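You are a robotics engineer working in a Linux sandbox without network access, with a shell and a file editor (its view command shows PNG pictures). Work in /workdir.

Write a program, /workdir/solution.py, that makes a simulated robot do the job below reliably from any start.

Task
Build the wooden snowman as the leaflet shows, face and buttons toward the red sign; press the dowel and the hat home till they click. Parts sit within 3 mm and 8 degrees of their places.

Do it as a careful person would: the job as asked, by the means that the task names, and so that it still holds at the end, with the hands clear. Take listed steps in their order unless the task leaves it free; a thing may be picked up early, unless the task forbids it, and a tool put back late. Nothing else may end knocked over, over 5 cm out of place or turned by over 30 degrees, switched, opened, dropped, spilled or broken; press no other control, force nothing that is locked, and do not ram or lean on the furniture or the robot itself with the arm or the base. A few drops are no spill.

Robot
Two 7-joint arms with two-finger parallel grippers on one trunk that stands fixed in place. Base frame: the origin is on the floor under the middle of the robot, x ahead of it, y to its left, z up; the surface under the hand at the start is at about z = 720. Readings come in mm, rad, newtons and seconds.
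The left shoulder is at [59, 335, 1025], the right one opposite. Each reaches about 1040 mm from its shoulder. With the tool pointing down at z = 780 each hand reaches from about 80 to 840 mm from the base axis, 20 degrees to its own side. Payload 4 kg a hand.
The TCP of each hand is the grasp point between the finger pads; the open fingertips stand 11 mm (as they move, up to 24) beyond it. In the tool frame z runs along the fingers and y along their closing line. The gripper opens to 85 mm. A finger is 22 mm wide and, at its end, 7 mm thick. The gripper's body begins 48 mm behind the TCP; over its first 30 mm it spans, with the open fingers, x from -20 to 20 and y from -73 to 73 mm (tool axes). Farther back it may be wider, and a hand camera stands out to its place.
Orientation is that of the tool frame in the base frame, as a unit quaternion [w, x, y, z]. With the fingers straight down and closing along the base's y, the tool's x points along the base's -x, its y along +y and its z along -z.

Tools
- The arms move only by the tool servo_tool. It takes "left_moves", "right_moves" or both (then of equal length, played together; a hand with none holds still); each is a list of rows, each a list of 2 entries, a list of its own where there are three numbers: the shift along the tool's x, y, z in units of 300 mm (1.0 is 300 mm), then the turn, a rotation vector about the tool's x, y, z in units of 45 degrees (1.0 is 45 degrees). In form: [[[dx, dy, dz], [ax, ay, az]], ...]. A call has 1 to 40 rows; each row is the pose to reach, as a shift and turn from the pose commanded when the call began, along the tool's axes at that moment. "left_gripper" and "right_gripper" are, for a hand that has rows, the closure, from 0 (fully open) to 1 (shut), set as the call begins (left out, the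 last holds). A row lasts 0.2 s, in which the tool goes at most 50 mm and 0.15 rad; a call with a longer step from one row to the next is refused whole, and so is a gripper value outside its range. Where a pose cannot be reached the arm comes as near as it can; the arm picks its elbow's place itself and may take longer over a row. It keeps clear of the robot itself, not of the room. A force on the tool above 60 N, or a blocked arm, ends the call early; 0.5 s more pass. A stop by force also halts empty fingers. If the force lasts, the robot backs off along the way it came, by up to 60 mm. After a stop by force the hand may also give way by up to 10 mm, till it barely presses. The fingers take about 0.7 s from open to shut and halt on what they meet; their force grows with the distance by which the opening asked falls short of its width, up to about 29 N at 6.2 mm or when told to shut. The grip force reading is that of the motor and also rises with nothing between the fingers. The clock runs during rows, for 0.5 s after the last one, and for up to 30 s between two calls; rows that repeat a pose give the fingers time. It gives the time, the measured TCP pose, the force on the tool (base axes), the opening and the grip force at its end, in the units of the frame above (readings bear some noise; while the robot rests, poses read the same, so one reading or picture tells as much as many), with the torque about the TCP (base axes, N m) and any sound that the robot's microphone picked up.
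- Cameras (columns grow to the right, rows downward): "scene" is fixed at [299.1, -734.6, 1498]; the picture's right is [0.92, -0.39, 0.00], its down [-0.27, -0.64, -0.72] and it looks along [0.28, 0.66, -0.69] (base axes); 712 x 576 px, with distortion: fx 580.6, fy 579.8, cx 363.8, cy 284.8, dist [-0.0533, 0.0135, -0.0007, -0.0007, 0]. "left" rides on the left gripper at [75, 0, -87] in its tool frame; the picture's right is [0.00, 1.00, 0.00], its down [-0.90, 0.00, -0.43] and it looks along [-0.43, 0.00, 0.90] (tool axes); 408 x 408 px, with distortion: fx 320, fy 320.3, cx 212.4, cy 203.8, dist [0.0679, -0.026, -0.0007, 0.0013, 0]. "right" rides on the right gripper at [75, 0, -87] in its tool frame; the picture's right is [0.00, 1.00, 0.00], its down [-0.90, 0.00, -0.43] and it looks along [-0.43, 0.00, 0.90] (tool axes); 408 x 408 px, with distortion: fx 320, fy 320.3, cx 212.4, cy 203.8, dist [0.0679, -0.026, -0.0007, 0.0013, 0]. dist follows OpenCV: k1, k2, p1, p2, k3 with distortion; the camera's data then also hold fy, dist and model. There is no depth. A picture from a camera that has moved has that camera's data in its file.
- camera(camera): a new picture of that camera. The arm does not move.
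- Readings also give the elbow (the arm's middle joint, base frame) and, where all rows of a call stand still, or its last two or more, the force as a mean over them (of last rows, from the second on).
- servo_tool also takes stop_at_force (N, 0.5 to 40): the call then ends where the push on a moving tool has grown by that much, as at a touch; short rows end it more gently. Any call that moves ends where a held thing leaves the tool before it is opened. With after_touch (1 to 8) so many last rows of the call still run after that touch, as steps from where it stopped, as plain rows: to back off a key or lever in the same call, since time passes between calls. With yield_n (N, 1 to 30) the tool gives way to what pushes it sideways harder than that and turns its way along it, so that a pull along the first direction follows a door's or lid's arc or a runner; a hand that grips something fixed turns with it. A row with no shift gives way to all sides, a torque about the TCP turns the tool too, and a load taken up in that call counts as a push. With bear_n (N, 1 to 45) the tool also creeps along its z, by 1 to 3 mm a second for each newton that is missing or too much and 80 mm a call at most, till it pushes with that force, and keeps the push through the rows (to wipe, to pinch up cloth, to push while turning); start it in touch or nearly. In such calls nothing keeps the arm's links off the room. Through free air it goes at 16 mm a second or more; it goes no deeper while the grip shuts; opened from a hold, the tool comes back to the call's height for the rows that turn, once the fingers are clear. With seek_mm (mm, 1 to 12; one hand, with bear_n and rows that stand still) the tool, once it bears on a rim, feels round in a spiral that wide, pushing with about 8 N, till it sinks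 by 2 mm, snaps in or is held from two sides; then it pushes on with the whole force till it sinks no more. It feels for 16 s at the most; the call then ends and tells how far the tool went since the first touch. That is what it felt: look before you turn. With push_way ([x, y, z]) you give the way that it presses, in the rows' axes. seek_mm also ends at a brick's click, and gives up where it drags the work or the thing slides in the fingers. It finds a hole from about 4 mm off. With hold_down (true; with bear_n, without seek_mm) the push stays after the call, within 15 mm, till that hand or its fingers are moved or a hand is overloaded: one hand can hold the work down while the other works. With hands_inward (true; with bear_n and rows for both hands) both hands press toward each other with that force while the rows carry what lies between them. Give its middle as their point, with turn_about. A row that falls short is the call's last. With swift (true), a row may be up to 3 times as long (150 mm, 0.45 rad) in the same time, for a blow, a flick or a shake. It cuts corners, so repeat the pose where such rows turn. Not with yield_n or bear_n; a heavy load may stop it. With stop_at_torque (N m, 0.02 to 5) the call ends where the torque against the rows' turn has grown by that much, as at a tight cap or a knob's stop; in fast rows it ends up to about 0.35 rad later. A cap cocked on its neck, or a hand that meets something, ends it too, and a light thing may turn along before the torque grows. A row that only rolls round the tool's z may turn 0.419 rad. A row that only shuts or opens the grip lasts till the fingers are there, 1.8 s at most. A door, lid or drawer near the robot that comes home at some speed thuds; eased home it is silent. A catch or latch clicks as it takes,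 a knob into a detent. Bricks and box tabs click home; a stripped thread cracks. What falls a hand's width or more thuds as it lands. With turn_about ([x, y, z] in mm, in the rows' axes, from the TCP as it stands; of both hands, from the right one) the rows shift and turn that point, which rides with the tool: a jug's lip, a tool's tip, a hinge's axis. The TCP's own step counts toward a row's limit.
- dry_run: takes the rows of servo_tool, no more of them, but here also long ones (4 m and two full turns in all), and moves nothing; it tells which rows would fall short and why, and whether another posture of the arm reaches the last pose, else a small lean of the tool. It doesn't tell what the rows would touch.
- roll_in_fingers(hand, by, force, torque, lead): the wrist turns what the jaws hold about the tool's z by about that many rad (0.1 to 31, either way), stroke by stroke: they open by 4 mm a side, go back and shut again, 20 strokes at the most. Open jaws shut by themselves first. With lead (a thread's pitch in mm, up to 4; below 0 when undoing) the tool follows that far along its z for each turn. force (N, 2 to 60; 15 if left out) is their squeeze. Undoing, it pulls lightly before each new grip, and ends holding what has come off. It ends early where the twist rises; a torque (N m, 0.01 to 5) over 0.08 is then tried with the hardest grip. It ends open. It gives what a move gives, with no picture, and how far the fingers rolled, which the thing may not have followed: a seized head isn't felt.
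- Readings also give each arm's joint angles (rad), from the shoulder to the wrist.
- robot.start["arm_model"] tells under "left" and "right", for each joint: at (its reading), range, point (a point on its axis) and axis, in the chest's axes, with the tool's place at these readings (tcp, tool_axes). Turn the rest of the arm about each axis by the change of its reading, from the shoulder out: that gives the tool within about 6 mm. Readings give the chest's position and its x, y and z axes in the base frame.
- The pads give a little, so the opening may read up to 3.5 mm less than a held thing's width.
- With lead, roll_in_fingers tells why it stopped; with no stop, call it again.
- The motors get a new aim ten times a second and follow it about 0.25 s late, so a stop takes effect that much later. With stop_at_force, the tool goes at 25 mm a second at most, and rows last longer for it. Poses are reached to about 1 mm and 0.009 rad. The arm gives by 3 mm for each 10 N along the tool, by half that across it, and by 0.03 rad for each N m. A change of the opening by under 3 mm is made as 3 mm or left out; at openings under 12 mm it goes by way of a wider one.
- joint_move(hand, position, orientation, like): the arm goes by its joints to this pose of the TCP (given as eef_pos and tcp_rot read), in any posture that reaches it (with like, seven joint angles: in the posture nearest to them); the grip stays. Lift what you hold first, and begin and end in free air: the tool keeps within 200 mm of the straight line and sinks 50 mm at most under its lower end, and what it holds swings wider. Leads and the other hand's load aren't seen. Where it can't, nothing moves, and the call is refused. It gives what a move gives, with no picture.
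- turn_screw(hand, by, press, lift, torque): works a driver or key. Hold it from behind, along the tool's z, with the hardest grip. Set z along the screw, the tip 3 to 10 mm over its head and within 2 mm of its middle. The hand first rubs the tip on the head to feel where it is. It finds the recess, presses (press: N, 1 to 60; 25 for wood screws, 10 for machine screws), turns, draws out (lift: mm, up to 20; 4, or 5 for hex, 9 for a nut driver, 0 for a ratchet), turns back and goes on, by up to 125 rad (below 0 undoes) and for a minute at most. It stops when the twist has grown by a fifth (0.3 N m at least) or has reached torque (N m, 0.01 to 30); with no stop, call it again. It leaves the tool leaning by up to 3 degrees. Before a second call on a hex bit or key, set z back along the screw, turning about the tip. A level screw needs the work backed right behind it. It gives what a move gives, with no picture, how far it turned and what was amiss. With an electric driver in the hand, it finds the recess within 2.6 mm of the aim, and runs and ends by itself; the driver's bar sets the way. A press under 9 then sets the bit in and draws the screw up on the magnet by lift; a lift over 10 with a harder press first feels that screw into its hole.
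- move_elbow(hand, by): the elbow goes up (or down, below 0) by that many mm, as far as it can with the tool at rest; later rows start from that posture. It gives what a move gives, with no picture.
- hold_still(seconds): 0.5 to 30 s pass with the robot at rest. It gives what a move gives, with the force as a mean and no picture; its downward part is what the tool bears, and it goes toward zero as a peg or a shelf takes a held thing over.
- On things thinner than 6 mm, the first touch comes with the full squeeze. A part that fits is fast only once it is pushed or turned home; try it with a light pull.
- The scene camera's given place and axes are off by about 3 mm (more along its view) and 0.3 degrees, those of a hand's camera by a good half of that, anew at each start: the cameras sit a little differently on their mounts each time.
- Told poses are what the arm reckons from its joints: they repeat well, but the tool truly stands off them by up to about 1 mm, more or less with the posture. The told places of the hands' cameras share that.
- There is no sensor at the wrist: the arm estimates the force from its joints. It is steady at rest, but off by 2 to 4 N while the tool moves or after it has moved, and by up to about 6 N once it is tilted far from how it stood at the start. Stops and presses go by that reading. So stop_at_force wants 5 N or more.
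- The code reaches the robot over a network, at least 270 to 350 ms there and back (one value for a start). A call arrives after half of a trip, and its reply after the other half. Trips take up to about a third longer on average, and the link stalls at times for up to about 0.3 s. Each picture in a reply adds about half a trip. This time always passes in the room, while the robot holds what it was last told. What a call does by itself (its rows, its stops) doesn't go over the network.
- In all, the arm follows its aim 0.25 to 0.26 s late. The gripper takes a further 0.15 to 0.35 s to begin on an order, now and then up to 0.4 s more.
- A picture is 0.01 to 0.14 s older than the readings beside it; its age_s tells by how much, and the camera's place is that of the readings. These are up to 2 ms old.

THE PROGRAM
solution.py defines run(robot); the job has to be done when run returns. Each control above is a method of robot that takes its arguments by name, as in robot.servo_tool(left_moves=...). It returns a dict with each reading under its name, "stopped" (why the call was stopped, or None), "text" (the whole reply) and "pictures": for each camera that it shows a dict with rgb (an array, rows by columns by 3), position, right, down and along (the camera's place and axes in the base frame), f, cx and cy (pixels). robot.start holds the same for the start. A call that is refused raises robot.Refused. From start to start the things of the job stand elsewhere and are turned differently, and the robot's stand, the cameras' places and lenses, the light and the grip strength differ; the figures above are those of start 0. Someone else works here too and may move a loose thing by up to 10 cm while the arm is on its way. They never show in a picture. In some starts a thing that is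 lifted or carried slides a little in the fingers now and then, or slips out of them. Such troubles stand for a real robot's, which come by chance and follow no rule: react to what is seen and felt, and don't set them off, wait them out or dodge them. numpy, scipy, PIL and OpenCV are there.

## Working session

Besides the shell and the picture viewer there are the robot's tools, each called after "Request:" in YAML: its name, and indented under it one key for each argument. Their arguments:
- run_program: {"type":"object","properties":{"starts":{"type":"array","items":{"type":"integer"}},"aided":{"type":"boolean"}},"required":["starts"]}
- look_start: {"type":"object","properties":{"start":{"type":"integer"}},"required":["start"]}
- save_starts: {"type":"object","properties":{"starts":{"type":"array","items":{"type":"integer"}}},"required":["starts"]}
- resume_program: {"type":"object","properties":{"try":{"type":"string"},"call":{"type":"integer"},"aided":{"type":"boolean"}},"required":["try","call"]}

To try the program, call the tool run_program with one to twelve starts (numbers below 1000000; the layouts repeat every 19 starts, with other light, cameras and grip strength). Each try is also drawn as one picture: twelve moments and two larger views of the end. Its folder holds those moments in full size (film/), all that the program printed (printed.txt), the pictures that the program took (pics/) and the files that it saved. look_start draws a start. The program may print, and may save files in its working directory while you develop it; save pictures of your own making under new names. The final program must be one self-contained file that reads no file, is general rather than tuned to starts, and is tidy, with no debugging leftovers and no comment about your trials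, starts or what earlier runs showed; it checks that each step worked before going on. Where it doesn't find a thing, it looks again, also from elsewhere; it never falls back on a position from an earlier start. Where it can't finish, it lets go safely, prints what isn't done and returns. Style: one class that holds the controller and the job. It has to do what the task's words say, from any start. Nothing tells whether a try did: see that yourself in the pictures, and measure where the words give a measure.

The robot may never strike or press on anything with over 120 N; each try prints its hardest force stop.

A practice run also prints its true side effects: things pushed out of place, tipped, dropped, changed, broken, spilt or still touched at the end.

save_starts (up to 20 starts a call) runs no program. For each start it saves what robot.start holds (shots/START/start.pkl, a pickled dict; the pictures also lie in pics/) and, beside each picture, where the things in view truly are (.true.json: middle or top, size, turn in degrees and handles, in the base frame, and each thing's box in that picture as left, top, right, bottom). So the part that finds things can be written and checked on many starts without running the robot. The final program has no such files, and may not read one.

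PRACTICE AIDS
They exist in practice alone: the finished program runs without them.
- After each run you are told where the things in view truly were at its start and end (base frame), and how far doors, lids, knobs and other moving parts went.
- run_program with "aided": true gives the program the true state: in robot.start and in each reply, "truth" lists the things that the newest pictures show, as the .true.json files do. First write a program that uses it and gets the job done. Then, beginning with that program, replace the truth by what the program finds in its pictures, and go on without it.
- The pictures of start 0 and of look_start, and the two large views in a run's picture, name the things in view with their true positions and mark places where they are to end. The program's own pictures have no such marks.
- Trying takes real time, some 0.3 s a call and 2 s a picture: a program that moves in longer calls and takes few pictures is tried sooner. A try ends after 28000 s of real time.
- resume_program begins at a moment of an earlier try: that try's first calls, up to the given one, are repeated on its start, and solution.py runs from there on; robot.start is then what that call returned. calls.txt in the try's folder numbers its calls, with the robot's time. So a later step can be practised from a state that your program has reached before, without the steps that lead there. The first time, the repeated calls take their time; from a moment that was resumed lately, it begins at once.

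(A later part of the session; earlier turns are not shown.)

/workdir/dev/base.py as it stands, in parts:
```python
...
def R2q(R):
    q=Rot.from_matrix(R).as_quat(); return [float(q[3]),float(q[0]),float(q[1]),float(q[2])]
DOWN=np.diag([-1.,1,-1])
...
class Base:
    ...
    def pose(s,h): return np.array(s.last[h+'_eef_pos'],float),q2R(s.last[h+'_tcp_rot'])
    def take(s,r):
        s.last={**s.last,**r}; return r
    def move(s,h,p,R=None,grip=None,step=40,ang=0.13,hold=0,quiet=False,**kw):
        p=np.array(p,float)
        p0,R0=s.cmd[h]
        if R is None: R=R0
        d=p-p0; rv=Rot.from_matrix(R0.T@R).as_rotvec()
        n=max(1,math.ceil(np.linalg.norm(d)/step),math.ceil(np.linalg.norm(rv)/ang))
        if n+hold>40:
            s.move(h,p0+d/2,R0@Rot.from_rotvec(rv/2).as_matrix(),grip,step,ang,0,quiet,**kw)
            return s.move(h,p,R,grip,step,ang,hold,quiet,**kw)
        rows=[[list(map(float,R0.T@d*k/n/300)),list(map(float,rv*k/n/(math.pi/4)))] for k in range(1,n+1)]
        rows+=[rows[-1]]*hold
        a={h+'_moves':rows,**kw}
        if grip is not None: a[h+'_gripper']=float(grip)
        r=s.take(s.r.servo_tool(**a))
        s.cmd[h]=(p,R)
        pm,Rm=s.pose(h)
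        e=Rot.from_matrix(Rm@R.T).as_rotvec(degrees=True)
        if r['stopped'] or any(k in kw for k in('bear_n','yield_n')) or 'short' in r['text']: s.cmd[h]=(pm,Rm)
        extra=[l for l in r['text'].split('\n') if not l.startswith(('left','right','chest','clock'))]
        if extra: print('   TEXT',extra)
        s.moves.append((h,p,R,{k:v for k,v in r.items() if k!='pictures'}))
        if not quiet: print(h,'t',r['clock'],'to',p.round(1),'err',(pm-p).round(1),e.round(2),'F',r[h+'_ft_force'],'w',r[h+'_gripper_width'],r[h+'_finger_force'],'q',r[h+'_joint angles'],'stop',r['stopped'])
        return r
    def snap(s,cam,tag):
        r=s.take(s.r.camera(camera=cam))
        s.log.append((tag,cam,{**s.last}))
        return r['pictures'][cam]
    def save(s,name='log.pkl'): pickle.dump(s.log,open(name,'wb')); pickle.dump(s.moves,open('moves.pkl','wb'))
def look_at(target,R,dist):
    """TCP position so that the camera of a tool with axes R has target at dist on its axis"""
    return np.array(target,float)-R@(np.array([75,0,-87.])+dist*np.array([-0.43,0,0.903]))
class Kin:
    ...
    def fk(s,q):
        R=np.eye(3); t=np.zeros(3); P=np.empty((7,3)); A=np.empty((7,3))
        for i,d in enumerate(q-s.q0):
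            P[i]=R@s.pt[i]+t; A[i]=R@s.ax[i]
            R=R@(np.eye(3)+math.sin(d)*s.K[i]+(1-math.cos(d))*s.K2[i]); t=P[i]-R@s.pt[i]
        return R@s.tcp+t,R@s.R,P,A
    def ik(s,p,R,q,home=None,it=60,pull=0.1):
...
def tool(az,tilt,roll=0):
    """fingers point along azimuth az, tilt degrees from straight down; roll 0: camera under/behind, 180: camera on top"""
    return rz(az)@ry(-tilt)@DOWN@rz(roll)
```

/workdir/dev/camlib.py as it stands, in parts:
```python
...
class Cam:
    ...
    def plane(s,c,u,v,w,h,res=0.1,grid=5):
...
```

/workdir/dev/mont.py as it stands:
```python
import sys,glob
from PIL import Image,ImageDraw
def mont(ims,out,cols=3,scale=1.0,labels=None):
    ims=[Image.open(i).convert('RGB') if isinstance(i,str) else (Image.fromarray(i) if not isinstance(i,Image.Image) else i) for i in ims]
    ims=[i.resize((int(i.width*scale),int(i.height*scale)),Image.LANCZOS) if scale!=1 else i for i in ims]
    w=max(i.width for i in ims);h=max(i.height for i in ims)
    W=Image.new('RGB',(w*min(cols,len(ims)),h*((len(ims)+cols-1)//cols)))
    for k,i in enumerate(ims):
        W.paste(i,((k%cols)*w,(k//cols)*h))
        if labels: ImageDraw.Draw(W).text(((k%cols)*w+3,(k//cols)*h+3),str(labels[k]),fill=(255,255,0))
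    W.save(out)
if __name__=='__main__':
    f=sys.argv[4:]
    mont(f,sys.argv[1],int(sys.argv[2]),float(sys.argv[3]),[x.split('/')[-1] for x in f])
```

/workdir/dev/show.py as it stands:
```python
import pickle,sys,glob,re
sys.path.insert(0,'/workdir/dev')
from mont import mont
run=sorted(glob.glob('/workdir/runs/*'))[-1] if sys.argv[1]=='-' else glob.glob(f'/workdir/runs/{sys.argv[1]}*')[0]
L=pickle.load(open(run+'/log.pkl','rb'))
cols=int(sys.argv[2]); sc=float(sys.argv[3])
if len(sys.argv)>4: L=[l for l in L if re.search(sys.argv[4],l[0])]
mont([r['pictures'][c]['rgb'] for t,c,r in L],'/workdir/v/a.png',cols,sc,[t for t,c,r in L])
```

View /workdir/v/a.png

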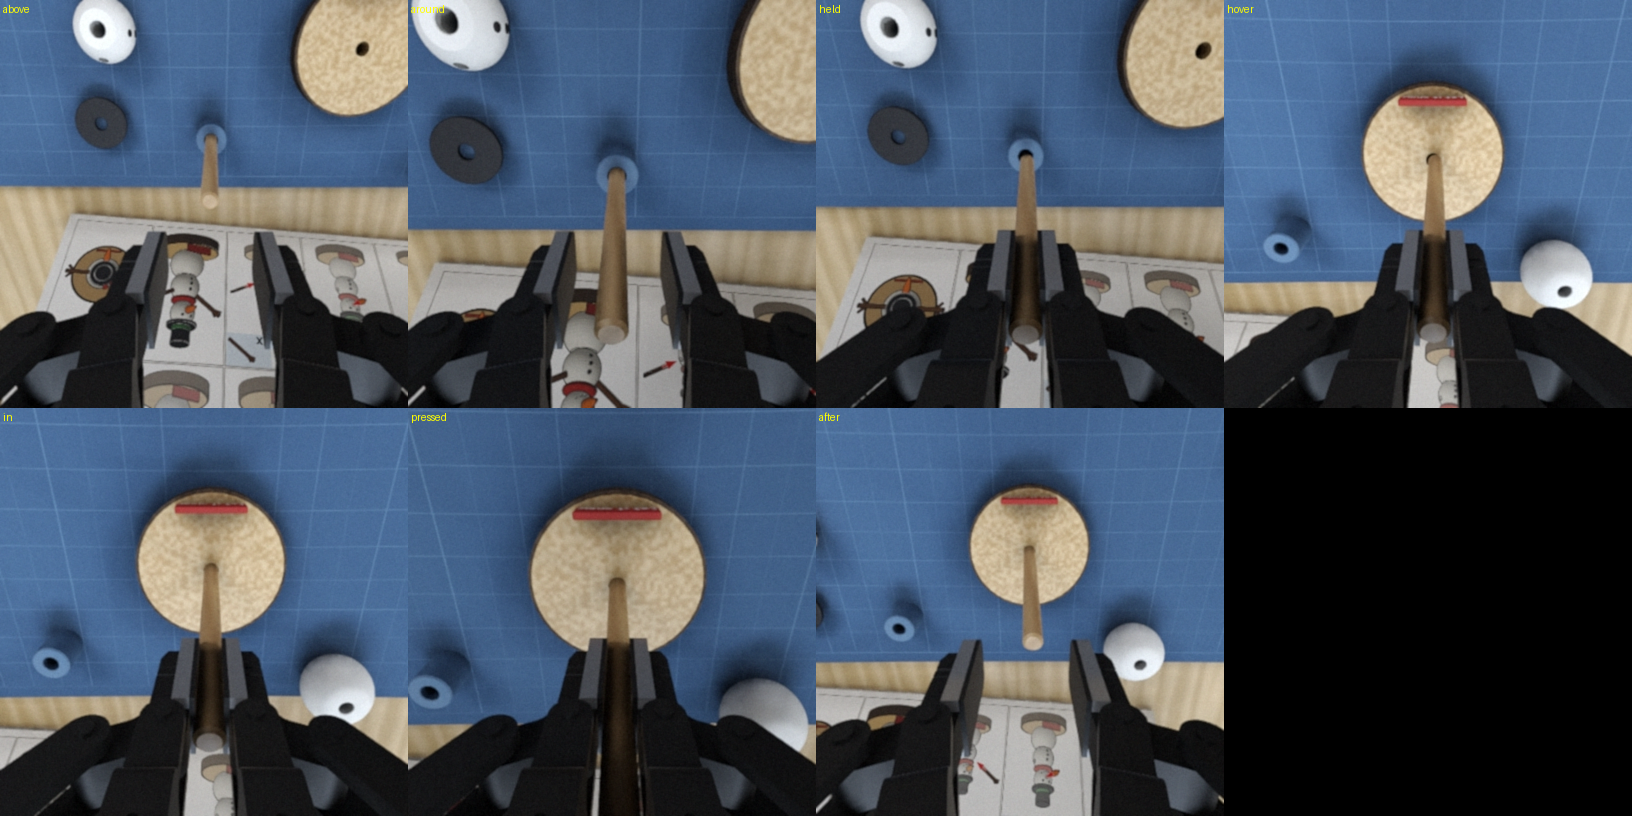

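```bash
cd /workdir; python3 - <<'EOF'
s=open('/workdir/dev/base.py').read()
s=s.replace("        if r['stopped'] or any(k in kw for k in('bear_n','yield_n')) or 'short' in r['text']: s.cmd[h]=(pm,Rm)\n",
"""        if r['stopped'] and 'line' in r['stopped']: s.cmd[h]=(p0+d*np.clip((pm-p0)@d/(d@d+1e-9),0,1),R)
        elif r['stopped'] or any(k in kw for k in('bear_n','yield_n')) or 'short' in r['text'] or (np.linalg.norm(pm-p)>2.5 and np.linalg.norm(r[h+'_ft_force'])<4): s.cmd[h]=(pm,Rm)
""")
s=s.replace("if not l.startswith(('left','right','chest','clock'))]","if not l.startswith(('left','right','chest','clock','stopped'))]")
s=s.replace("'q',r[h+'_joint angles'],'stop',r['stopped'])","'T',r[h+'_ft_torque'],(r['stopped'] or '')[:90])")
s=s.replace("    def save(s","""    def truth(s,*names):
        for t in s.last['truth']:
            if any(n in t['name'] for n in names): print('   TRUTH',t['name'],t['centre'],t['yaw'],t['tilt'],t['foot_top_z'])
    def save(s""")
open('/workdir/dev/base.py','w').write(s)
EOF
cat > dev/e5.py <<'EOF'
def run(robot):
    b=Base(robot); h='right'
    b.move('left',[450,300,1000])
    b.move(h,[665,-185,950],tool(0,0),grip=0.6)
    b.move(h,[665,-185,850],step=20,hold=1)
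    b.move(h,[665,-185,850],grip=1,hold=3)
    b.move(h,[665,-185,895],step=10)
    b.move(h,[594.5,-65,895],step=20)
    z0=850+20
    b.move(h,[594.5,-65,z0+3],step=10,hold=1)
    for k in range(0,36,2):
        r=b.move(h,[594.5,-65,z0-k],step=1,hold=1)
        if 'snap' in r['text'] or r[h+'_ft_force'][2]>35: break
    b.snap(h,'pressed'); b.truth('dowel','stand')
    p=b.pose(h)[0]
    b.move(h,[594.5,-65,p[2]],step=2)
    b.move(h,b.cmd[h][0],grip=0.6,hold=3)
    b.move(h,[595,-65,930])
    b.snap(h,'after'); b.truth('dowel','stand')
    b.move(h,[595,-65,880]);b.move(h,[595,-65,880],grip=1,hold=3)
    for dx in (2,4,6):
        b.move(h,[595+dx,-65,880],step=1)
    b.snap(h,'bent'); b.truth('dowel','stand')
    b.move(h,b.cmd[h][0],grip=0.6,hold=3)
    b.move(h,[595,-65,930])
    b.snap(h,'after2'); b.truth('dowel','stand')
    b.save()
EOF
cat dev/base.py dev/e5.py > solution.py
```

```text
(no output)
```

Request:
run_program:
  starts: [0]
  aided: true

```text
start 0: the program ran to its end; ended at 59 s after 39 calls; force stops 0; side effects: none; picture: runs/006_start0/film.png
truly, at the start (base frame, mm): large ball middle [694.0, 38.0, 749.0], turned -54.0 degrees; buttoned ball middle [582.0, -268.0, 745.0], turned 175.0 degrees; felt scarf middle [468.0, 360.0, 730.0], turned 104.0 degrees; snowman head middle [505.0, 144.0, 742.0], turned -152.0 degrees; hat brim middle [655.0, -285.0, 737.0], turned -90.0 degrees; carrot nose middle [535.0, 205.0, 742.0], turned 180.0 degrees; twig arm middle [515.0, 297.0, 742.0], turned 90.0 degrees; twig arm middle [525.0, -397.0, 742.0], turned -90.0 degrees; long dowel middle [665.0, -185.0, 804.0], turned 180.0 degrees; hat crown middle [599.0, -403.0, 739.0], turned -66.0 degrees; log stand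 middle [595.0, -65.0, 743.0], turned -90.0 degrees; snowman project board middle [575.0, -65.0, 738.0], turned -90.0 degrees; snowman leaflet middle [869.0, -136.0, 853.0], turned -95.0 degrees
truly, at the end (base frame, mm): large ball middle [694.0, 38.0, 749.0], turned -54.0 degrees; buttoned ball middle [582.0, -268.0, 745.0], turned 175.0 degrees; felt scarf middle [468.0, 360.0, 730.0], turned 104.0 degrees; snowman head middle [505.0, 144.0, 742.0], turned -152.0 degrees; hat brim middle [655.0, -285.0, 737.0], turned -90.0 degrees; carrot nose middle [535.0, 205.0, 742.0], turned 180.0 degrees; twig arm middle [515.0, 297.0, 742.0], turned 90.0 degrees; twig arm middle [525.0, -397.0, 742.0], turned -90.0 degrees; long dowel middle [672.0, -69.0, 744.0], turned 67.0 degrees; hat crown middle [599.0, -403.0, 739.0], turned -66.0 degrees; log stand middle [595.0, -64.0, 743.0], turned -90.0 degrees; snowman project board middle [575.0, -65.0, 738.0], turned -90.0 degrees; snowman leaflet middle [869.0, -136.0, 853.0], turned -95.0 degrees
o [594.5 -65.  846. ] err [ 2.7  1.2 10.3] [ 0.   -0.34  0.  ] F [0.8, -0.6, 13.7] w 9.7 28.4 T [0.05, 0.38, 0.09] 
right t 34.1 to [594.5 -65.  844. ] err [ 3.3  0.9 12.1] [ 0.23 -0.46  0.  ] F [0.9, -0.4, 16.3] w 9.7 28.7 T [0.06, 0.31, 0.04] 
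right t 35.5 to [594.5 -65.  842. ] err [ 3.9  1.1 13.8] [ 0.23 -0.57 -0.11] F [1.5, -0.7, 18.7] w 9.7 29.0 T [0.02, 0.29, 0.05] 
right t 37.0 to [594.5 -65.  840. ] err [ 4.8  1.3 15.7] [ 0.23 -0.69 -0.11] F [2.1, -0.8, 19.7] w 9.7 28.4 T [-0.14, 0.26, 0.09] 
right t 38.4 to [594.5 -65.  838. ] err [ 4.3  1.2 14.4] [ 0.11 -0.57 -0.11] F [1.2, -2.0, 18.8] w 9.7 29.0 T [-0.06, 0.31, -0.04] 
right t 39.9 to [594.5 -65.  836. ] err [ 4.2  1.4 16.4] [ 0.   -0.57 -0.11] F [1.0, -2.4, 21.6] w 9.7 28.3 T [-0.11, 0.36, -0.04] 
   TRUTH long dowel [598.0, -63.0, 823.0] 180.0 3 [746.0, 901.0]
   TRUTH log stand [595.0, -64.0, 743.0] -90.0 0 [726.0, 760.0]
right t 43.0 to [594.5 -65.  852.4] err [0.5 0.3 0.1] [-0.11  0.11  0.  ] F [0.1, -0.5, -0.6] w 9.7 28.6 T [0.1, -0.21, 0.08] 
right t 45.3 to [594.5 -65.  852.4] err [0.5 0.4 0.1] [-0.11  0.11  0.  ] F [-0.2, 0.1, -0.9] w 34.5 0.1 T [0.07, -0.01, 0.04] 
right t 46.6 to [595. -65. 930.] err [0.2 0.  0.7] [0.11 0.   0.  ] F [-0.3, 2.2, -1.8] w 34.5 0.1 T [-0.29, 0.05, -0.01] 
   TRUTH long dowel [672.0, -69.0, 744.0] 67.0 104 [718.0, 770.0]
   TRUTH log stand [595.0, -64.0, 743.0] -90.0 0 [726.0, 760.0]
right t 48.4 to [595. -65. 880.] err [0.5 0.8 0.1] [0. 0. 0.] F [-1.2, 0.8, 1.1] w 34.5 0.1 T [-0.03, -0.16, 0.01] 
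right t 50.4 to [595. -65. 880.] err [0.3 0.9 0.2] [0. 0. 0.] F [-1.2, 0.8, 1.0] w 0.0 23.1 T [-0.03, -0.15, -0.01] 
right t 51.7 to [597. -65. 880.] err [-0.4  0.3  0.6] [0. 0. 0.] F [-2.4, 0.8, 0.8] w 0.0 23.4 T [-0.05, -0.29, -0.1] 
right t 53.0 to [599. -65. 880.] err [ 0.1  0.5 -0.1] [0. 0. 0.] F [-2.4, 2.1, 0.8] w 0.0 23.5 T [-0.28, -0.29, 0.04] 
right t 54.3 to [601. -65. 880.] err [-0.1  0.6 -0.2] [0.   0.11 0.  ] F [-0.6, 1.8, 0.4] w 0.0 23.4 T [-0.07, -0.04, 0.08] 
   TRUTH long dowel [672.0, -69.0, 744.0] 67.0 104 [718.0, 770.0]
   TRUTH log stand [595.0, -64.0, 743.0] -90.0 0 [726.0, 760.0]
right t 56.9 to [601. -65. 880.] err [0.  0.3 0.2] [0. 0. 0.] F [-0.5, 1.8, 0.8] w 34.0 0.0 T [-0.08, -0.02, 0.07] 
right t 58.1 to [595. -65. 930.] err [ 0.1 -0.3 -0.5] [0. 0. 0.] F [-1.5, 2.3, -1.4] w 34.0 0.0 T [-0.21, -0.28, 0.13] 
   TRUTH long dowel [672.0, -69.0, 744.0] 67.0 104 [718.0, 770.0]
   TRUTH log stand [595.0, -64.0, 743.0] -90.0 0 [726.0, 760.0]
```

```bash
cd /workdir; cat $(ls -d runs/* | tail -1)/printed.txt | cut -c1-250
```

```text
left t 1.3 to [ 450.  300. 1000.] err [-0.5  0.2  0.8] [-0.11 -0.11  0.  ] F [1.0, 0.1, 2.0] w 85.1 0.1 T [-0.28, -0.03, -0.17] 
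right t 3.5 to [ 665. -185.  950.] err [ 0.5  0.  -0.6] [-0.23 -0.23  0.  ] F [-1.3, 1.3, -0.6] w 34.0 0.0 T [-0.19, -0.12, -0.05] 
right t 5.5 to [ 665. -185.  850.] err [0.1 0.4 0.4] [-0.23 -0.23  0.  ] F [0.2, 3.0, -0.7] w 34.0 0.0 T [-0.28, 0.03, -0.03] 
right t 7.6 to [ 665. -185.  850.] err [0.1 0.4 0.5] [-0.23 -0.23  0.  ] F [0.3, 2.8, -0.6] w 9.7 28.6 T [-0.29, 0.03, -0.05] 
right t 9.4 to [ 665. -185.  895.] err [0.1 0.3 0.2] [0.   0.23 0.  ] F [0.4, 0.6, -1.5] w 9.7 28.9 T [-0.09, -0.07, 0.02] 
right t 11.7 to [594.5 -65.  895. ] err [0.3 0.3 0.9] [-0.11  0.11  0.  ] F [-1.6, -0.7, -1.6] w 9.7 28.7 T [0.13, -0.25, 0.07] 
right t 13.3 to [594.5 -65.  873. ] err [0.4 0.3 0. ] [0.   0.23 0.  ] F [-0.6, 1.5, 1.6] w 9.7 29.0 T [-0.1, -0.02, 0.09] 
right t 14.9 to [594.5 -65.  870. ] err [0.6 0.5 0.3] [0.   0.23 0.  ] F [-0.2, 1.9, 1.2] w 9.7 28.9 T [-0.03, 0.0, 0.08] 
right t 16.4 to [594.5 -65.  868. ] err [0.7 0.6 2.3] [0.   0.23 0.  ] F [-0.8, 1.4, 4.1] w 9.7 28.9 T [-0.08, 0.07, 0.08] 
right t 17.8 to [594.5 -65.  866. ] err [1.2 0.7 4.3] [0.   0.11 0.  ] F [-1.0, 1.0, 7.0] w 9.7 28.6 T [-0.11, 0.07, 0.1] 
right t 19.4 to [594.5 -65.  864. ] err [0.9 0.9 6.3] [-0.11  0.    0.  ] F [-0.3, 0.3, 9.9] w 9.7 28.8 T [-0.1, 0.1, 0.13] 
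right t 20.8 to [594.5 -65.  862. ] err [1.  0.7 8.3] [ 0.   -0.11  0.  ] F [-0.4, 0.7, 12.4] w 9.7 28.5 T [-0.1, 0.1, 0.15] 
right t 22.2 to [594.5 -65.  860. ] err [ 2.   0.7 10.4] [ 0.11 -0.23  0.  ] F [-0.1, 0.5, 14.6] w 9.7 28.6 T [-0.08, 0.12, 0.14] 
right t 23.7 to [594.5 -65.  858. ] err [ 2.6  0.9 12.4] [ 0.   -0.34  0.  ] F [0.1, 0.0, 17.3] w 9.7 28.6 T [-0.12, 0.08, 0.14] 
right t 25.2 to [594.5 -65.  856. ] err [2.4 0.7 8.7] [ 0.11 -0.34  0.  ] F [0.4, 0.2, 11.5] w 9.7 28.9 T [-0.06, -0.04, 0.15] 
right t 26.7 to [594.5 -65.  854. ] err [ 2.7  0.9 10.7] [ 0.   -0.34  0.  ] F [0.0, -0.2, 13.6] w 9.7 29.0 T [-0.09, 0.05, 0.16] 
right t 28.1 to [594.5 -65.  852. ] err [ 3.4  0.9 12.4] [ 0.11 -0.57  0.  ] F [-0.2, -0.2, 15.8] w 9.7 28.7 T [-0.04, -0.1, 0.08] 
right t 29.6 to [594.5 -65.  850. ] err [ 3.7  1.  14.3] [ 0.11 -0.57 -0.11] F [-0.4, -0.4, 18.8] w 9.7 28.4 T [-0.06, -0.08, 0.09] 
right t 31.1 to [594.5 -65.  848. ] err [2.6 0.9 8.3] [ 0.11 -0.34  0.  ] F [1.2, 0.1, 10.6] w 9.7 29.2 T [0.08, 0.3, 0.09] 
right t 32.7 to [594.5 -65.  846. ] err [ 2.7  1.2 10.3] [ 0.   -0.34  0.  ] F [0.8, -0.6, 13.7] w 9.7 28.4 T [0.05, 0.38, 0.09] 
right t 34.1 to [594.5 -65.  844. ] err [ 3.3  0.9 12.1] [ 0.23 -0.46  0.  ] F [0.9, -0.4, 16.3] w 9.7 28.7 T [0.06, 0.31, 0.04] 
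right t 35.5 to [594.5 -65.  842. ] err [ 3.9  1.1 13.8] [ 0.23 -0.57 -0.11] F [1.5, -0.7, 18.7] w 9.7 29.0 T [0.02, 0.29, 0.05] 
right t 37.0 to [594.5 -65.  840. ] err [ 4.8  1.3 15.7] [ 0.23 -0.69 -0.11] F [2.1, -0.8, 19.7] w 9.7 28.4 T [-0.14, 0.26, 0.09] 
right t 38.4 to [594.5 -65.  838. ] err [ 4.3  1.2 14.4] [ 0.11 -0.57 -0.11] F [1.2, -2.0, 18.8] w 9.7 29.0 T [-0.06, 0.31, -0.04] 
right t 39.9 to [594.5 -65.  836. ] err [ 4.2  1.4 16.4] [ 0.   -0.57 -0.11] F [1.0, -2.4, 21.6] w 9.7 28.3 T [-0.11, 0.36, -0.04] 
   TRUTH long dowel [598.0, -63.0, 823.0] 180.0 3 [746.0, 901.0]
   TRUTH log stand [595.0, -64.0, 743.0] -90.0 0 [726.0, 760.0]
right t 43.0 to [594.5 -65.  852.4] err [0.5 0.3 0.1] [-0.11  0.11  0.  ] F [0.1, -0.5, -0.6] w 9.7 28.6 T [0.1, -0.21, 0.08] 
right t 45.3 to [594.5 -65.  852.4] err [0.5 0.4 0.1] [-0.11  0.11  0.  ] F [-0.2, 0.1, -0.9] w 34.5 0.1 T [0.07, -0.01, 0.04] 
right t 46.6 to [595. -65. 930.] err [0.2 0.  0.7] [0.11 0.   0.  ] F [-0.3, 2.2, -1.8] w 34.5 0.1 T [-0.29, 0.05, -0.01] 
   TRUTH long dowel [672.0, -69.0, 744.0] 67.0 104 [718.0, 770.0]
   TRUTH log stand [595.0, -64.0, 743.0] -90.0 0 [726.0, 760.0]
right t 48.4 to [595. -65. 880.] err [0.5 0.8 0.1] [0. 0. 0.] F [-1.2, 0.8, 1.1] w 34.5 0.1 T [-0.03, -0.16, 0.01] 
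right t 50.4 to [595. -65. 880.] err [0.3 0.9 0.2] [0. 0. 0.] F [-1.2, 0.8, 1.0] w 0.0 23.1 T [-0.03, -0.15, -0.01] 
right t 51.7 to [597. -65. 880.] err [-0.4  0.3  0.6] [0. 0. 0.] F [-2.4, 0.8, 0.8] w 0.0 23.4 T [-0.05, -0.29, -0.1] 
right t 53.0 to [599. -65. 880.] err [ 0.1  0.5 -0.1] [0. 0. 0.] F [-2.4, 2.1, 0.8] w 0.0 23.5 T [-0.28, -0.29, 0.04] 
right t 54.3 to [601. -65. 880.] err [-0.1  0.6 -0.2] [0.   0.11 0.  ] F [-0.6, 1.8, 0.4] w 0.0 23.4 T [-0.07, -0.04, 0.08] 
   TRUTH long dowel [672.0, -69.0, 744.0] 67.0 104 [718.0, 770.0]
   TRUTH log stand [595.0, -64.0, 743.0] -90.0 0 [726.0, 760.0]
right t 56.9 to [601. -65. 880.] err [0.  0.3 0.2] [0. 0. 0.] F [-0.5, 1.8, 0.8] w 34.0 0.0 T [-0.08, -0.02, 0.07] 
right t 58.1 to [595. -65. 930.] err [ 0.1 -0.3 -0.5] [0. 0. 0.] F [-1.5, 2.3, -1.4] w 34.0 0.0 T [-0.21, -0.28, 0.13] 
   TRUTH long dowel [672.0, -69.0, 744.0] 67.0 104 [718.0, 770.0]
   TRUTH log stand [595.0, -64.0, 743.0] -90.0 0 [726.0, 760.0]
```

```bash
cd /workdir; python3 - <<'EOF'
import pickle,sys,numpy as np,cv2
sys.path.insert(0,'dev')
from mont import mont
from camlib import Cam
L={t:Cam(r['pictures'][c]) for t,c,r in pickle.load(open('runs/006_start0/log.pkl','rb'))}
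M={t:Cam(r['pictures'][c]) for t,c,r in pickle.load(open('runs/005_start0/log.pkl','rb'))}
X,Y,Z=np.eye(3)
ims=[L['pressed'].plane([595,-65,746],Y,X,50,50),M['hover'].plane([595,-65,746],Y,X,50,50),M['in'].plane([595,-65,746],Y,X,50,50),
M['held'].plane([665,-185,756],Y,X,50,50),M['around'].plane([665,-185,881],Y,X,50,50),M['after'].plane([595,-65,888],Y,X,50,50),
cv2.resize(L['after2'].rgb,(500,500)),cv2.resize(L['pressed'].rgb,(500,500))]
mont(ims,'v/a.png',4,1)
EOF
```

```text
(no output)
```

View /workdir/v/a.png

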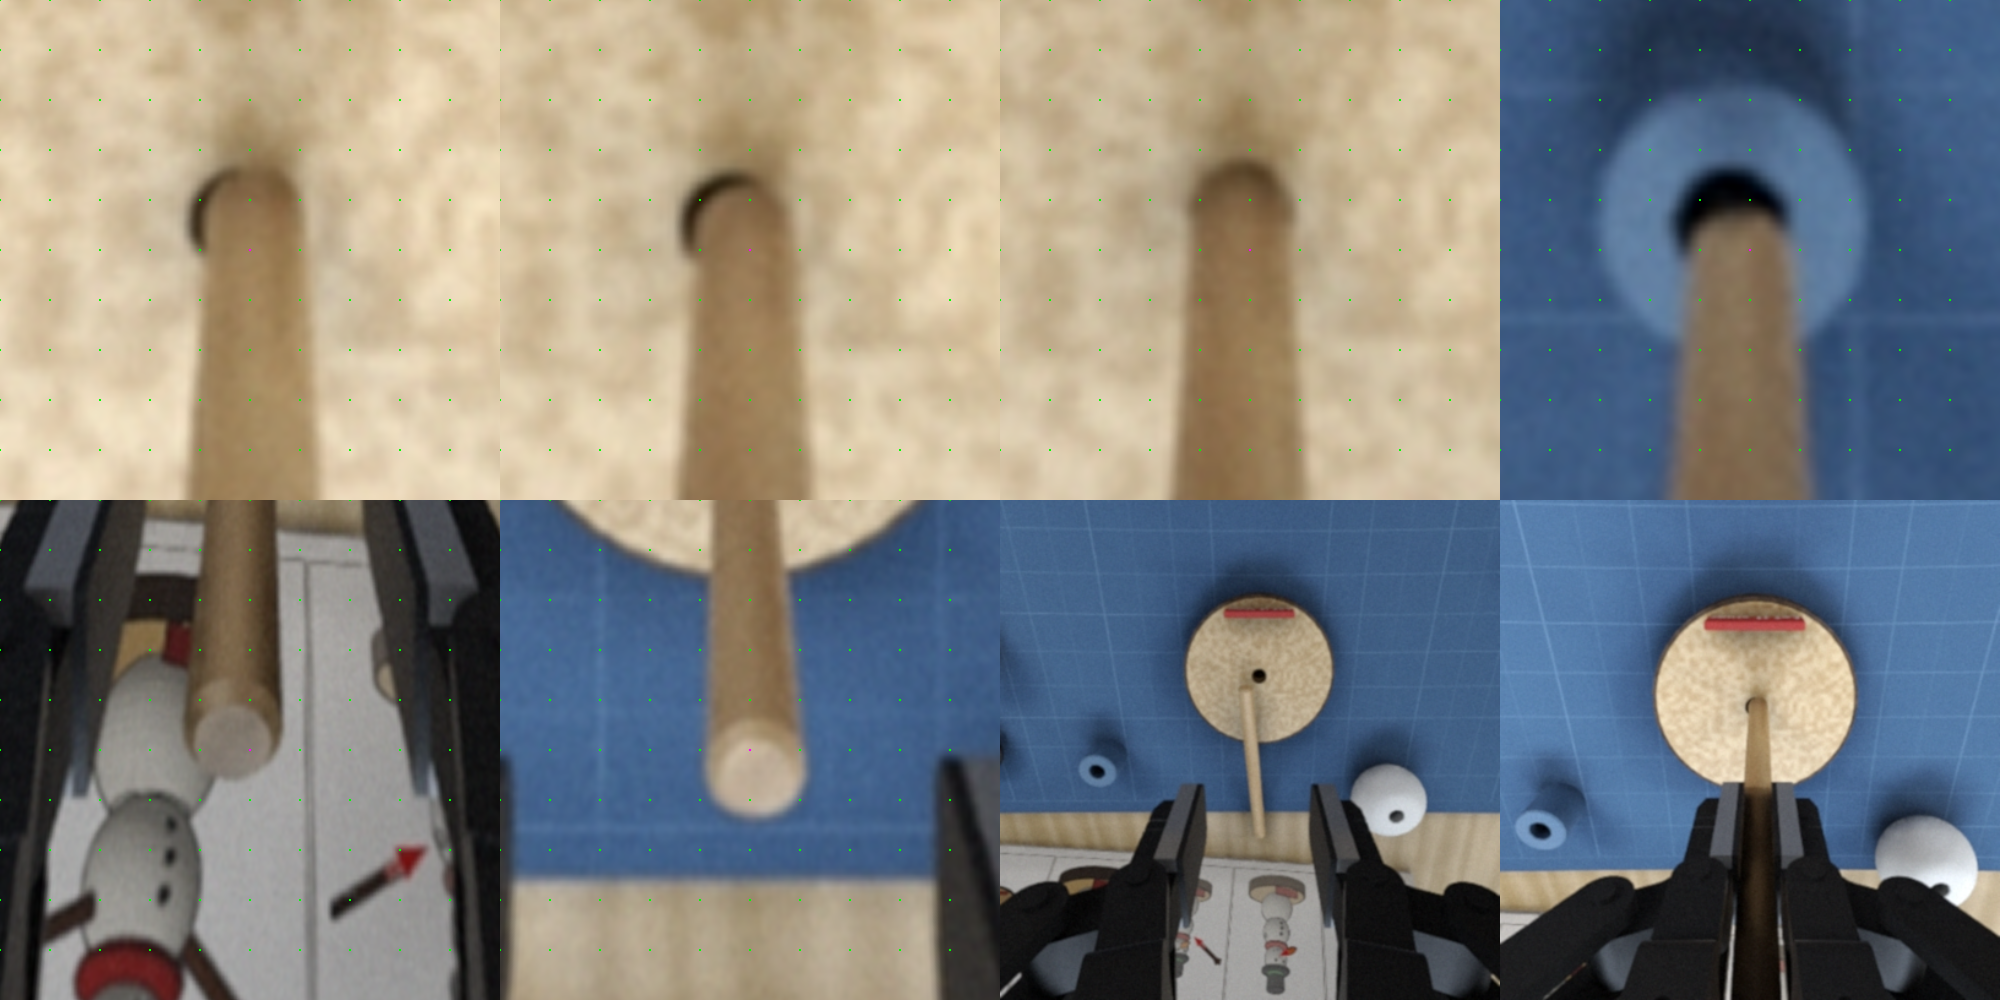

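```bash
cd /workdir
python3 - <<'EOF'
import pickle,sys,numpy as np
sys.path.insert(0,'dev')
from base import *
st=pickle.load(open('shots/0/start.pkl','rb'))
K={h:Kin(st['arm_model'][h],np.array(st['chest position'])) for h in('left','right')}
np.set_printoptions(precision=3,suppress=True,linewidth=200)
M=pickle.load(open('runs/004_start0/moves.pkl','rb'))
prev={h:np.array(st[h+'_joint angles']) for h in K}
for h,p,R,r in M:
    q=np.array(r[h+'_joint angles']); t,Rm,_,_=K[h].fk(q)
    if abs(q-prev[h]).max()>0.05:
        t0,R0,_,_=K[h].fk(prev[h]); qq=prev[h].copy(); rv=Rot.from_matrix(R0.T@Rm).as_rotvec()
        for k in np.linspace(0,1,30)[1:]: qq,e=K[h].ik(t0+(t-t0)*k,R0@Rot.from_rotvec(rv*k).as_matrix(),qq)
        print(h,'fkerr',t-r[h+'_eef_pos'],'from',prev[h],'\n   got',q,'\n   sim',qq)
    prev[h]=q
M=pickle.load(open('runs/006_start0/moves.pkl','rb'))
h='right'
for _,p,R,r in M[7:25]:
    q=np.array(r[h+'_joint angles']); t,Rm,P,A=K[h].fk(q)
    q0,e=K[h].ik(p,R,q); F=np.array(r[h+'_ft_force'])
    tau=np.cross(A,t-P)@np.array([0,0,F[2]])/1000
    print(F[2],np.array(r[h+'_eef_pos'])-p,q-q0,tau,r['chest position'],r['chest axes'][0])
EOF
```

```text
right fkerr [-0.517 -0.059 -0.296] from [ 0.012  0.579 -0.63   1.374  0.342  1.3    2.485] 
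   got [ 0.131  0.775 -0.574  1.312  0.424  1.182  2.403] 
   sim [ 0.133  0.774 -0.57   1.312  0.421  1.181  2.405]
right fkerr [-0.207  1.006 -0.597] from [ 0.131  0.794 -0.565  1.347  0.438  1.127  2.391] 
   got [ 0.065  0.627 -0.625  1.424  0.375  1.211  2.409] 
   sim [ 0.068  0.626 -0.62   1.424  0.371  1.21   2.412]
left fkerr [ 0.004 -0.227 -0.142] from [-0.271  0.525 -0.876  1.461  0.407  1.344  2.515] 
   got [-0.583  0.496 -0.89   1.557  0.393  1.279  2.784] 
   sim [-0.584  0.496 -0.891  1.557  0.394  1.279  2.783]
left fkerr [0.099 0.294 0.306] from [-0.583  0.496 -0.89   1.557  0.393  1.279  2.784] 
   got [-0.367  1.838 -3.004  1.792  1.436  2.049  3.056] 
   sim [-0.409  1.833 -2.946  1.79   1.412  1.996  3.054]
right fkerr [0.469 0.455 0.176] from [ 0.066  0.628 -0.623  1.419  0.375  1.215  2.41 ] 
   got [ 0.278  0.56  -0.244  1.429  0.141  1.169  1.028] 
   sim [ 0.284  0.559 -0.234  1.429  0.135  1.168  1.033]
1.2 [0.6 0.5 0.3] [ 0.001  0.003 -0.001 -0.008 -0.001  0.006  0.003] [ 0.    -0.694 -0.151 -0.317 -0.001  0.001  0.   ] [0.1, 0.1, 1024.7] [1.0, 0.0, 0.0]
4.1 [0.7 0.6 2.3] [ 0.001  0.001 -0.001 -0.014 -0.003  0.014  0.004] [ 0.    -2.374 -0.515 -1.083 -0.003  0.003  0.   ] [-0.0, 0.1, 1024.7] [1.0, 0.0, 0.0001]
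7.0 [1.2 0.7 4.3] [ 0.001  0.001 -0.002 -0.018 -0.004  0.019  0.005] [ 0.    -4.053 -0.881 -1.846 -0.007  0.006  0.   ] [-0.0, 0.1, 1024.7] [1.0, 0.0, 0.0001]
9.9 [0.9 0.9 6.3] [ 0.003 -0.003 -0.001 -0.015 -0.002  0.019  0.003] [ 0.    -5.73  -1.237 -2.612 -0.001  0.008  0.   ] [-0.1, 0.1, 1024.7] [1.0, 0.0, 0.0002]
12.4 [1.  0.7 8.3] [ 0.001 -0.006 -0.003 -0.016 -0.004  0.019  0.005] [ 0.    -7.183 -1.564 -3.286 -0.005 -0.009 -0.   ] [-0.1, 0.1, 1024.7] [1.0, 0.0, 0.0002]
14.6 [ 2.   0.7 10.4] [ 0.001 -0.008 -0.002 -0.018 -0.003  0.021  0.005] [ 0.    -8.472 -1.829 -3.877  0.008 -0.016 -0.   ] [-0.2, 0.1, 1024.7] [1.0, 0.0, 0.0003]
17.3 [ 2.6  0.9 12.4] [ 0.003 -0.011 -0.002 -0.02  -0.002  0.024  0.005] [  0.    -10.049  -2.162  -4.601   0.019  -0.024  -0.   ] [-0.2, 0.1, 1024.7] [1.0, 0.0, 0.0003]
11.5 [2.4 0.7 8.7] [ 0.001 -0.008 -0.002 -0.015 -0.002  0.015  0.004] [ 0.    -6.678 -1.454 -3.045  0.005 -0.024 -0.   ] [-0.1, 0.1, 1024.7] [1.0, 0.0, 0.0002]
13.6 [ 2.7  0.9 10.7] [ 0.003 -0.008 -0.003 -0.02  -0.004  0.022  0.005] [ 0.    -7.899 -1.718 -3.593  0.004 -0.019 -0.   ] [-0.2, 0.1, 1024.7] [1.0, 0.0, 0.0003]
15.8 [ 3.4  0.9 12.4] [ 0.001 -0.012 -0.002 -0.019 -0.002  0.019  0.004] [ 0.    -9.199 -1.988 -4.202  0.021 -0.048 -0.   ] [-0.2, 0.1, 1024.7] [1.0, 0.0, 0.0003]
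18.8 [ 3.7  1.  14.3] [ 0.001 -0.015 -0.003 -0.021 -0.003  0.024  0.005] [  0.    -10.946  -2.365  -5.      0.025  -0.057  -0.   ] [-0.2, 0.1, 1024.7] [1.0, 0.0, 0.0004]
10.6 [2.6 0.9 8.3] [ 0.001 -0.007 -0.002 -0.015 -0.002  0.016  0.004] [ 0.    -6.152 -1.345 -2.774  0.004 -0.014 -0.   ] [-0.1, 0.1, 1024.7] [1.0, 0.0, 0.0002]
13.7 [ 2.7  1.2 10.3] [ 0.003 -0.007 -0.003 -0.02  -0.004  0.022  0.005] [ 0.    -7.957 -1.739 -3.581  0.003 -0.014 -0.   ] [-0.2, 0.1, 1024.7] [1.0, 0.0, 0.0003]
16.3 [ 3.3  0.9 12.1] [ 0.    -0.012 -0.004 -0.019 -0.004  0.02   0.006] [ 0.    -9.478 -2.076 -4.283  0.006 -0.042 -0.   ] [-0.2, 0.1, 1024.7] [1.0, 0.0, 0.0003]
18.7 [ 3.9  1.1 13.8] [ 0.    -0.014 -0.003 -0.021 -0.003  0.022  0.005] [  0.    -10.897  -2.368  -4.93    0.024  -0.061  -0.   ] [-0.2, 0.1, 1024.7] [1.0, 0.0, 0.0004]
19.7 [ 4.8  1.3 15.7] [ 0.    -0.014 -0.004 -0.023 -0.004  0.024  0.006] [  0.    -11.487  -2.499  -5.189   0.025  -0.066  -0.   ] [-0.2, 0.1, 1024.7] [1.0, 0.0, 0.0004]
18.8 [ 4.3  1.2 14.4] [ 0.002 -0.013 -0.003 -0.025 -0.003  0.026  0.005] [  0.    -10.966  -2.382  -4.931   0.026  -0.052  -0.   ] [-0.2, 0.1, 1024.7] [1.0, 0.0, 0.0004]
21.6 [ 4.2  1.4 16.4] [ 0.004 -0.015 -0.004 -0.027 -0.004  0.03   0.005] [  0.    -12.6    -2.737  -5.666   0.03   -0.06   -0.   ] [-0.3, 0.1, 1024.7] [1.0, 0.0, 0.0004]
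```

```bash
cd /workdir; cat > dev/base2.py <<'EOF'
HOME={'left':np.array([-0.27,0.52,-0.87,1.46,0.4,1.34,0]),'right':np.array([0.1,0.58,-0.5,1.37,0.3,1.3,0])}
class B2(Base):
    def __init__(s,robot):
        super().__init__(robot)
        s.kin={h:Kin(robot.start['arm_model'][h],np.array(robot.start['chest position'])) for h in('left','right')} if 'arm_model' in robot.start else None
    def q(s,h): return np.array(s.last[h+'_joint angles'])
    def solve(s,h,p,R):
        best=None
        for q7 in(2.3,0.8,-0.8,-2.3):
            q0=HOME[h].copy(); q0[6]=q7
            q,e=s.kin[h].ik(np.array(p,float),R,q0,HOME[h])
            m=np.minimum(q-s.kin[h].lim[:,0],s.kin[h].lim[:,1]-q).min()
            c=np.abs(q-HOME[h])[:6].sum()
            if e<2e-3 and m>0.02 and(best is None or c<best[0]): best=(c,q)
        return None if best is None else best[1]
    def goto(s,h,p,R,safe=960,grip=None):
        p=np.array(p,float); p0,R0=s.cmd[h]
        q=s.solve(h,p,R)
        if q is None: print('unreachable',h,p); return False
        if p0[2]<safe: s.move(h,[p0[0],p0[1],safe],quiet=True)
        top=np.array([p[0],p[1],max(p[2],safe)])
        q,e=s.kin[h].ik(top,R,q)
        try: s.take(s.r.joint_move(hand=h,position=list(map(float,top)),orientation=R2q(R),like=list(map(float,q))))
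        except s.r.Refused as e: print('refused',e); return False
        s.cmd[h]=(top,R)
        print('joint_move',s.last['clock'],(s.q(h)-q).round(2),(s.pose(h)[0]-top).round(1))
        s.move(h,p,R,grip=grip)
        return True
EOF
cat > dev/e6.py <<'EOF'
def run(robot):
    b=B2(robot)
    T={}
    for t in robot.start['truth']: T.setdefault(t['name'],[]).append(np.array(t['centre']))
    def view(h,tag,c,az,el,dist,roll=0,far=True):
        R=tool(az,64.5-el if roll==0 else 115.5-el,roll)
        p=look_at(c,R,dist)
        if far:
            if not b.goto(h,p,R): return
        else: b.move(h,p,R)
        b.snap(h,tag)
    b.move('left',[450,350,1000])
    c=T['buttoned ball'][0]
    view('right','bb_a',c+[0,0,8],-5,25,135)
    view('right','bb_b',c+[0,0,8],30,30,135,far=False)
    view('right','bb_c',c+[0,0,8],-50,30,135,far=False)
    view('right','bb_d',c+[0,0,8],-75,30,135,far=False)
    view('right','bb_e',c,0,90,150,180)
    view('right','crown',T['hat crown'][0]+[0,0,8],0,25,135)
    view('right','brim',T['hat brim'][0]+[0,0,8],60,30,150)
    view('right','stand',T['log stand'][0]+[0,0,15],0,25,180)
    view('right','stand2',T['log stand'][0]+[0,0,3],0,90,150,180)
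    b.goto('right',[450,-350,1000],DOWN)
    c=T['snowman head'][0]
    view('left','head_a',c+[0,0,8],-62,25,135)
    view('left','head_b',c+[0,0,8],-25,30,135,far=False)
    view('left','head_c',c+[0,0,8],-62,55,145,far=False)
    c=T['carrot nose'][0]
    view('left','nose_a',c+[0,0,8],-90,22,130)
    view('left','nose_b',c+[0,0,8],0,22,135,far=False)
    view('left','nose_c',c,0,90,140,180)
    c=T['twig arm'][0]
    view('left','twig_a',c+[0,0,8],0,22,130)
    view('left','twig_b',c+[0,0,8],-90,22,140,far=False)
    c=T['felt scarf'][0]
    view('left','scarf_a',c+[0,0,12],-50,22,135)
    view('left','scarf_b',c+[0,0,12],30,22,135,far=False)
    view('left','large',T['large ball'][0],0,90,160,180)
    view('left','large_b',T['large ball'][0]+[0,0,8],-50,30,160)
    b.save()
EOF
cat dev/base.py dev/base2.py dev/e6.py > solution.py
```

```text
(no output)
```

Request:
run_program:
  starts: [0]
  aided: true

```text
start 0: the program ran to its end; ended at 164 s after 63 calls; force stops 0; side effects: none; picture: runs/007_start0/film.png
truly, at the start (base frame, mm): large ball middle [694.0, 38.0, 749.0], turned -54.0 degrees; buttoned ball middle [582.0, -268.0, 745.0], turned 175.0 degrees; felt scarf middle [468.0, 360.0, 730.0], turned 104.0 degrees; snowman head middle [505.0, 144.0, 742.0], turned -152.0 degrees; hat brim middle [655.0, -285.0, 737.0], turned -90.0 degrees; carrot nose middle [535.0, 205.0, 742.0], turned 180.0 degrees; twig arm middle [515.0, 297.0, 742.0], turned 90.0 degrees; twig arm middle [525.0, -397.0, 742.0], turned -90.0 degrees; long dowel middle [665.0, -185.0, 804.0], turned 180.0 degrees; hat crown middle [599.0, -403.0, 739.0], turned -66.0 degrees; log stand middle [595.0, -65.0, 743.0], turned -90.0 degrees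; snowman project board middle [575.0, -65.0, 738.0], turned -90.0 degrees; snowman leaflet middle [869.0, -136.0, 853.0], turned -95.0 degrees
truly, at the end (base frame, mm): large ball middle [694.0, 38.0, 749.0], turned -54.0 degrees; buttoned ball middle [582.0, -268.0, 745.0], turned 175.0 degrees; snowman head middle [505.0, 144.0, 742.0], turned -152.0 degrees; hat brim middle [655.0, -285.0, 737.0], turned -90.0 degrees; twig arm middle [525.0, -397.0, 742.0], turned -90.0 degrees; long dowel middle [665.0, -185.0, 804.0], turned 180.0 degrees; hat crown middle [599.0, -403.0, 739.0], turned -66.0 degrees; log stand middle [595.0, -65.0, 743.0], turned -90.0 degrees; snowman project board middle [575.0, -65.0, 738.0], turned -90.0 degrees; snowman leaflet middle [869.0, -136.0, 853.0], turned -95.0 degrees
.1 0. ] [ 0.1   0.03 -0.03] F [-1.7, 0.9, 0.3] w 85.1 0.0 T [-0.04, -0.22, -0.23] 
joint_move 63.0 [ 0.01 -0.    0.01 -0.01 -0.02 -0.    0.02] [-0.4  0.4  0.5]
right t 65.5 to [545.1 -65.  814.8] err [ 0.5 -1.   0.2] [-0.11  0.24 -0.04] F [-0.4, 0.9, 0.5] w 85.1 0.0 T [-0.06, -0.06, -0.21] 
joint_move 77.0 [ 0.02 -0.    0.03  0.   -0.01 -0.01  0.01] [ 0.5  0.  -0.7]
right t 79.7 to [564.7 -65.  785.2] err [ 1.  -0.4  0.7] [ 0.09 -0.04  0.14] F [-1.9, -0.2, 0.2] w 85.1 0.1 T [0.03, -0.23, -0.15] 
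unreachable right [ 450. -350. 1000.]
joint_move 96.4 [ 0.01 -0.03  0.04 -0.   -0.1  -0.    0.09] [-0.   0.1  0.1]
left t 98.3 to [500.7 152.1 787.7] err [-0.4  0.  -0. ] [-0.22  0.1   0.02] F [1.7, 0.1, 0.5] w 85.1 0.0 T [-0.17, 0.38, -0.23] 
left t 100.8 to [499.7 146.5 788.4] err [-0.1  0.  -0.3] [ 0.05 -0.08 -0.14] F [1.4, -0.2, 1.2] w 85.1 0.0 T [-0.28, 0.26, -0.27] 
left t 103.5 to [507.5 139.4 795.4] err [ 0.4 -0.4  0.6] [ 0.11 -0.22 -0.22] F [0.1, -0.9, 0.0] w 85.1 0.0 T [-0.25, -0.01, -0.18] 
joint_move 110.1 [ 0.02 -0.02  0.05  0.   -0.05  0.    0.05] [-0.1 -0.  -0.2]
left t 112.2 to [535.  211.4 785.3] err [-0.3 -0.6 -0.3] [-0.21  0.05 -0.1 ] F [0.1, -0.9, 1.4] w 85.1 0.0 T [0.33, 0.01, -0.34] 
left t 116.3 to [523.9 205.  787.2] err [-0.3 -0.3  0. ] [ 0.21 -0.06  0.08] F [1.0, -0.3, 0.0] w 85.1 0.2 T [-0.33, 0.05, -0.28] 
joint_move 127.3 [ 0.02 -0.05  0.07 -0.   -0.05 -0.06  0.04] [-0.2 -0.6  0.1]
left t 129.1 to [504.7 205.  771.2] err [ 0.  -0.8  0.2] [-0.22 -0.04 -0.05] F [1.5, 0.7, 0.7] w 85.1 0.0 T [-0.43, 0.05, -0.28] 
unreachable left [508.55081072 297.         785.30963123]
left t 133.5 to [515.  312.7 789.1] err [-0.6  0.3  0.4] [-0.21  0.05 -0.1 ] F [1.7, -0.4, 1.4] w 85.1 0.1 T [-0.09, 0.16, -0.54] 
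joint_move 138.9 [-0.    0.01 -0.01 -0.    0.01  0.   -0.01] [-0.1 -0.1  0.3]
left t 140.9 to [460.9 368.5 779.2] err [-0.6 -0.4 -0.4] [-0.16 -0.14 -0.05] F [1.4, 0.2, 0.4] w 85.1 0.1 T [-0.19, 0.12, -0.42] 
left t 143.6 to [458.4 354.5 779.2] err [ 1.7  9.5 -0.3] [ -0.07   0.08 -52.16] F [1.2, -0.2, 0.5] w 85.1 0.1 T [-0.17, 0.01, -0.16] 
joint_move 151.4 [ 0.01 -0.01  0.02 -0.   -0.02 -0.01  0.01] [-0.2  0.5 -0.4]
left t 153.2 to [663.7  38.  798.2] err [-0.5 -0.9  0.2] [-0.27  0.09  0.17] F [0.9, -0.3, 0.6] w 85.1 0.1 T [-0.15, 0.05, -0.13] 
joint_move 161.6 [ 0.03 -0.02  0.07 -0.   -0.11 -0.01  0.08] [ 0.2 -0.   0. ]
left t 163.2 to [676.4  59.  807.9] err [0.1 0.1 0.2] [-0.05 -0.15  0.06] F [1.3, 0.1, 1.6] w 85.1 0.1 T [-0.03, 0.13, -0.21]
```

```bash
cd /workdir; cat $(ls -d runs/* | tail -1)/printed.txt | cut -c1-110 | grep -v '^left t\|^right t'; python3 dev/show.py - 5 1
```

```text
joint_move 5.9 [ 0.03 -0.01  0.04 -0.   -0.01 -0.02  0.  ] [-0.   0.4  0.1]
joint_move 25.2 [-0.03  0.   -0.03 -0.    0.01  0.01  0.  ] [ 0.3 -0.1  0.6]
joint_move 39.4 [ 0.04 -0.01  0.06  0.   -0.33 -0.    0.33] [-0.1  0.1  0.5]
joint_move 48.6 [ 0.02 -0.01  0.03  0.   -0.03  0.    0.03] [-0.  -0.  -0.1]
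joint_move 63.0 [ 0.01 -0.    0.01 -0.01 -0.02 -0.    0.02] [-0.4  0.4  0.5]
joint_move 77.0 [ 0.02 -0.    0.03  0.   -0.01 -0.01  0.01] [ 0.5  0.  -0.7]
unreachable right [ 450. -350. 1000.]
joint_move 96.4 [ 0.01 -0.03  0.04 -0.   -0.1  -0.    0.09] [-0.   0.1  0.1]
joint_move 110.1 [ 0.02 -0.02  0.05  0.   -0.05  0.    0.05] [-0.1 -0.  -0.2]
joint_move 127.3 [ 0.02 -0.05  0.07 -0.   -0.05 -0.06  0.04] [-0.2 -0.6  0.1]
unreachable left [508.55081072 297.         785.30963123]
joint_move 138.9 [-0.    0.01 -0.01 -0.    0.01  0.   -0.01] [-0.1 -0.1  0.3]
joint_move 151.4 [ 0.01 -0.01  0.02 -0.   -0.02 -0.01  0.01] [-0.2  0.5 -0.4]
joint_move 161.6 [ 0.03 -0.02  0.07 -0.   -0.11 -0.01  0.08] [ 0.2 -0.   0. ]
```

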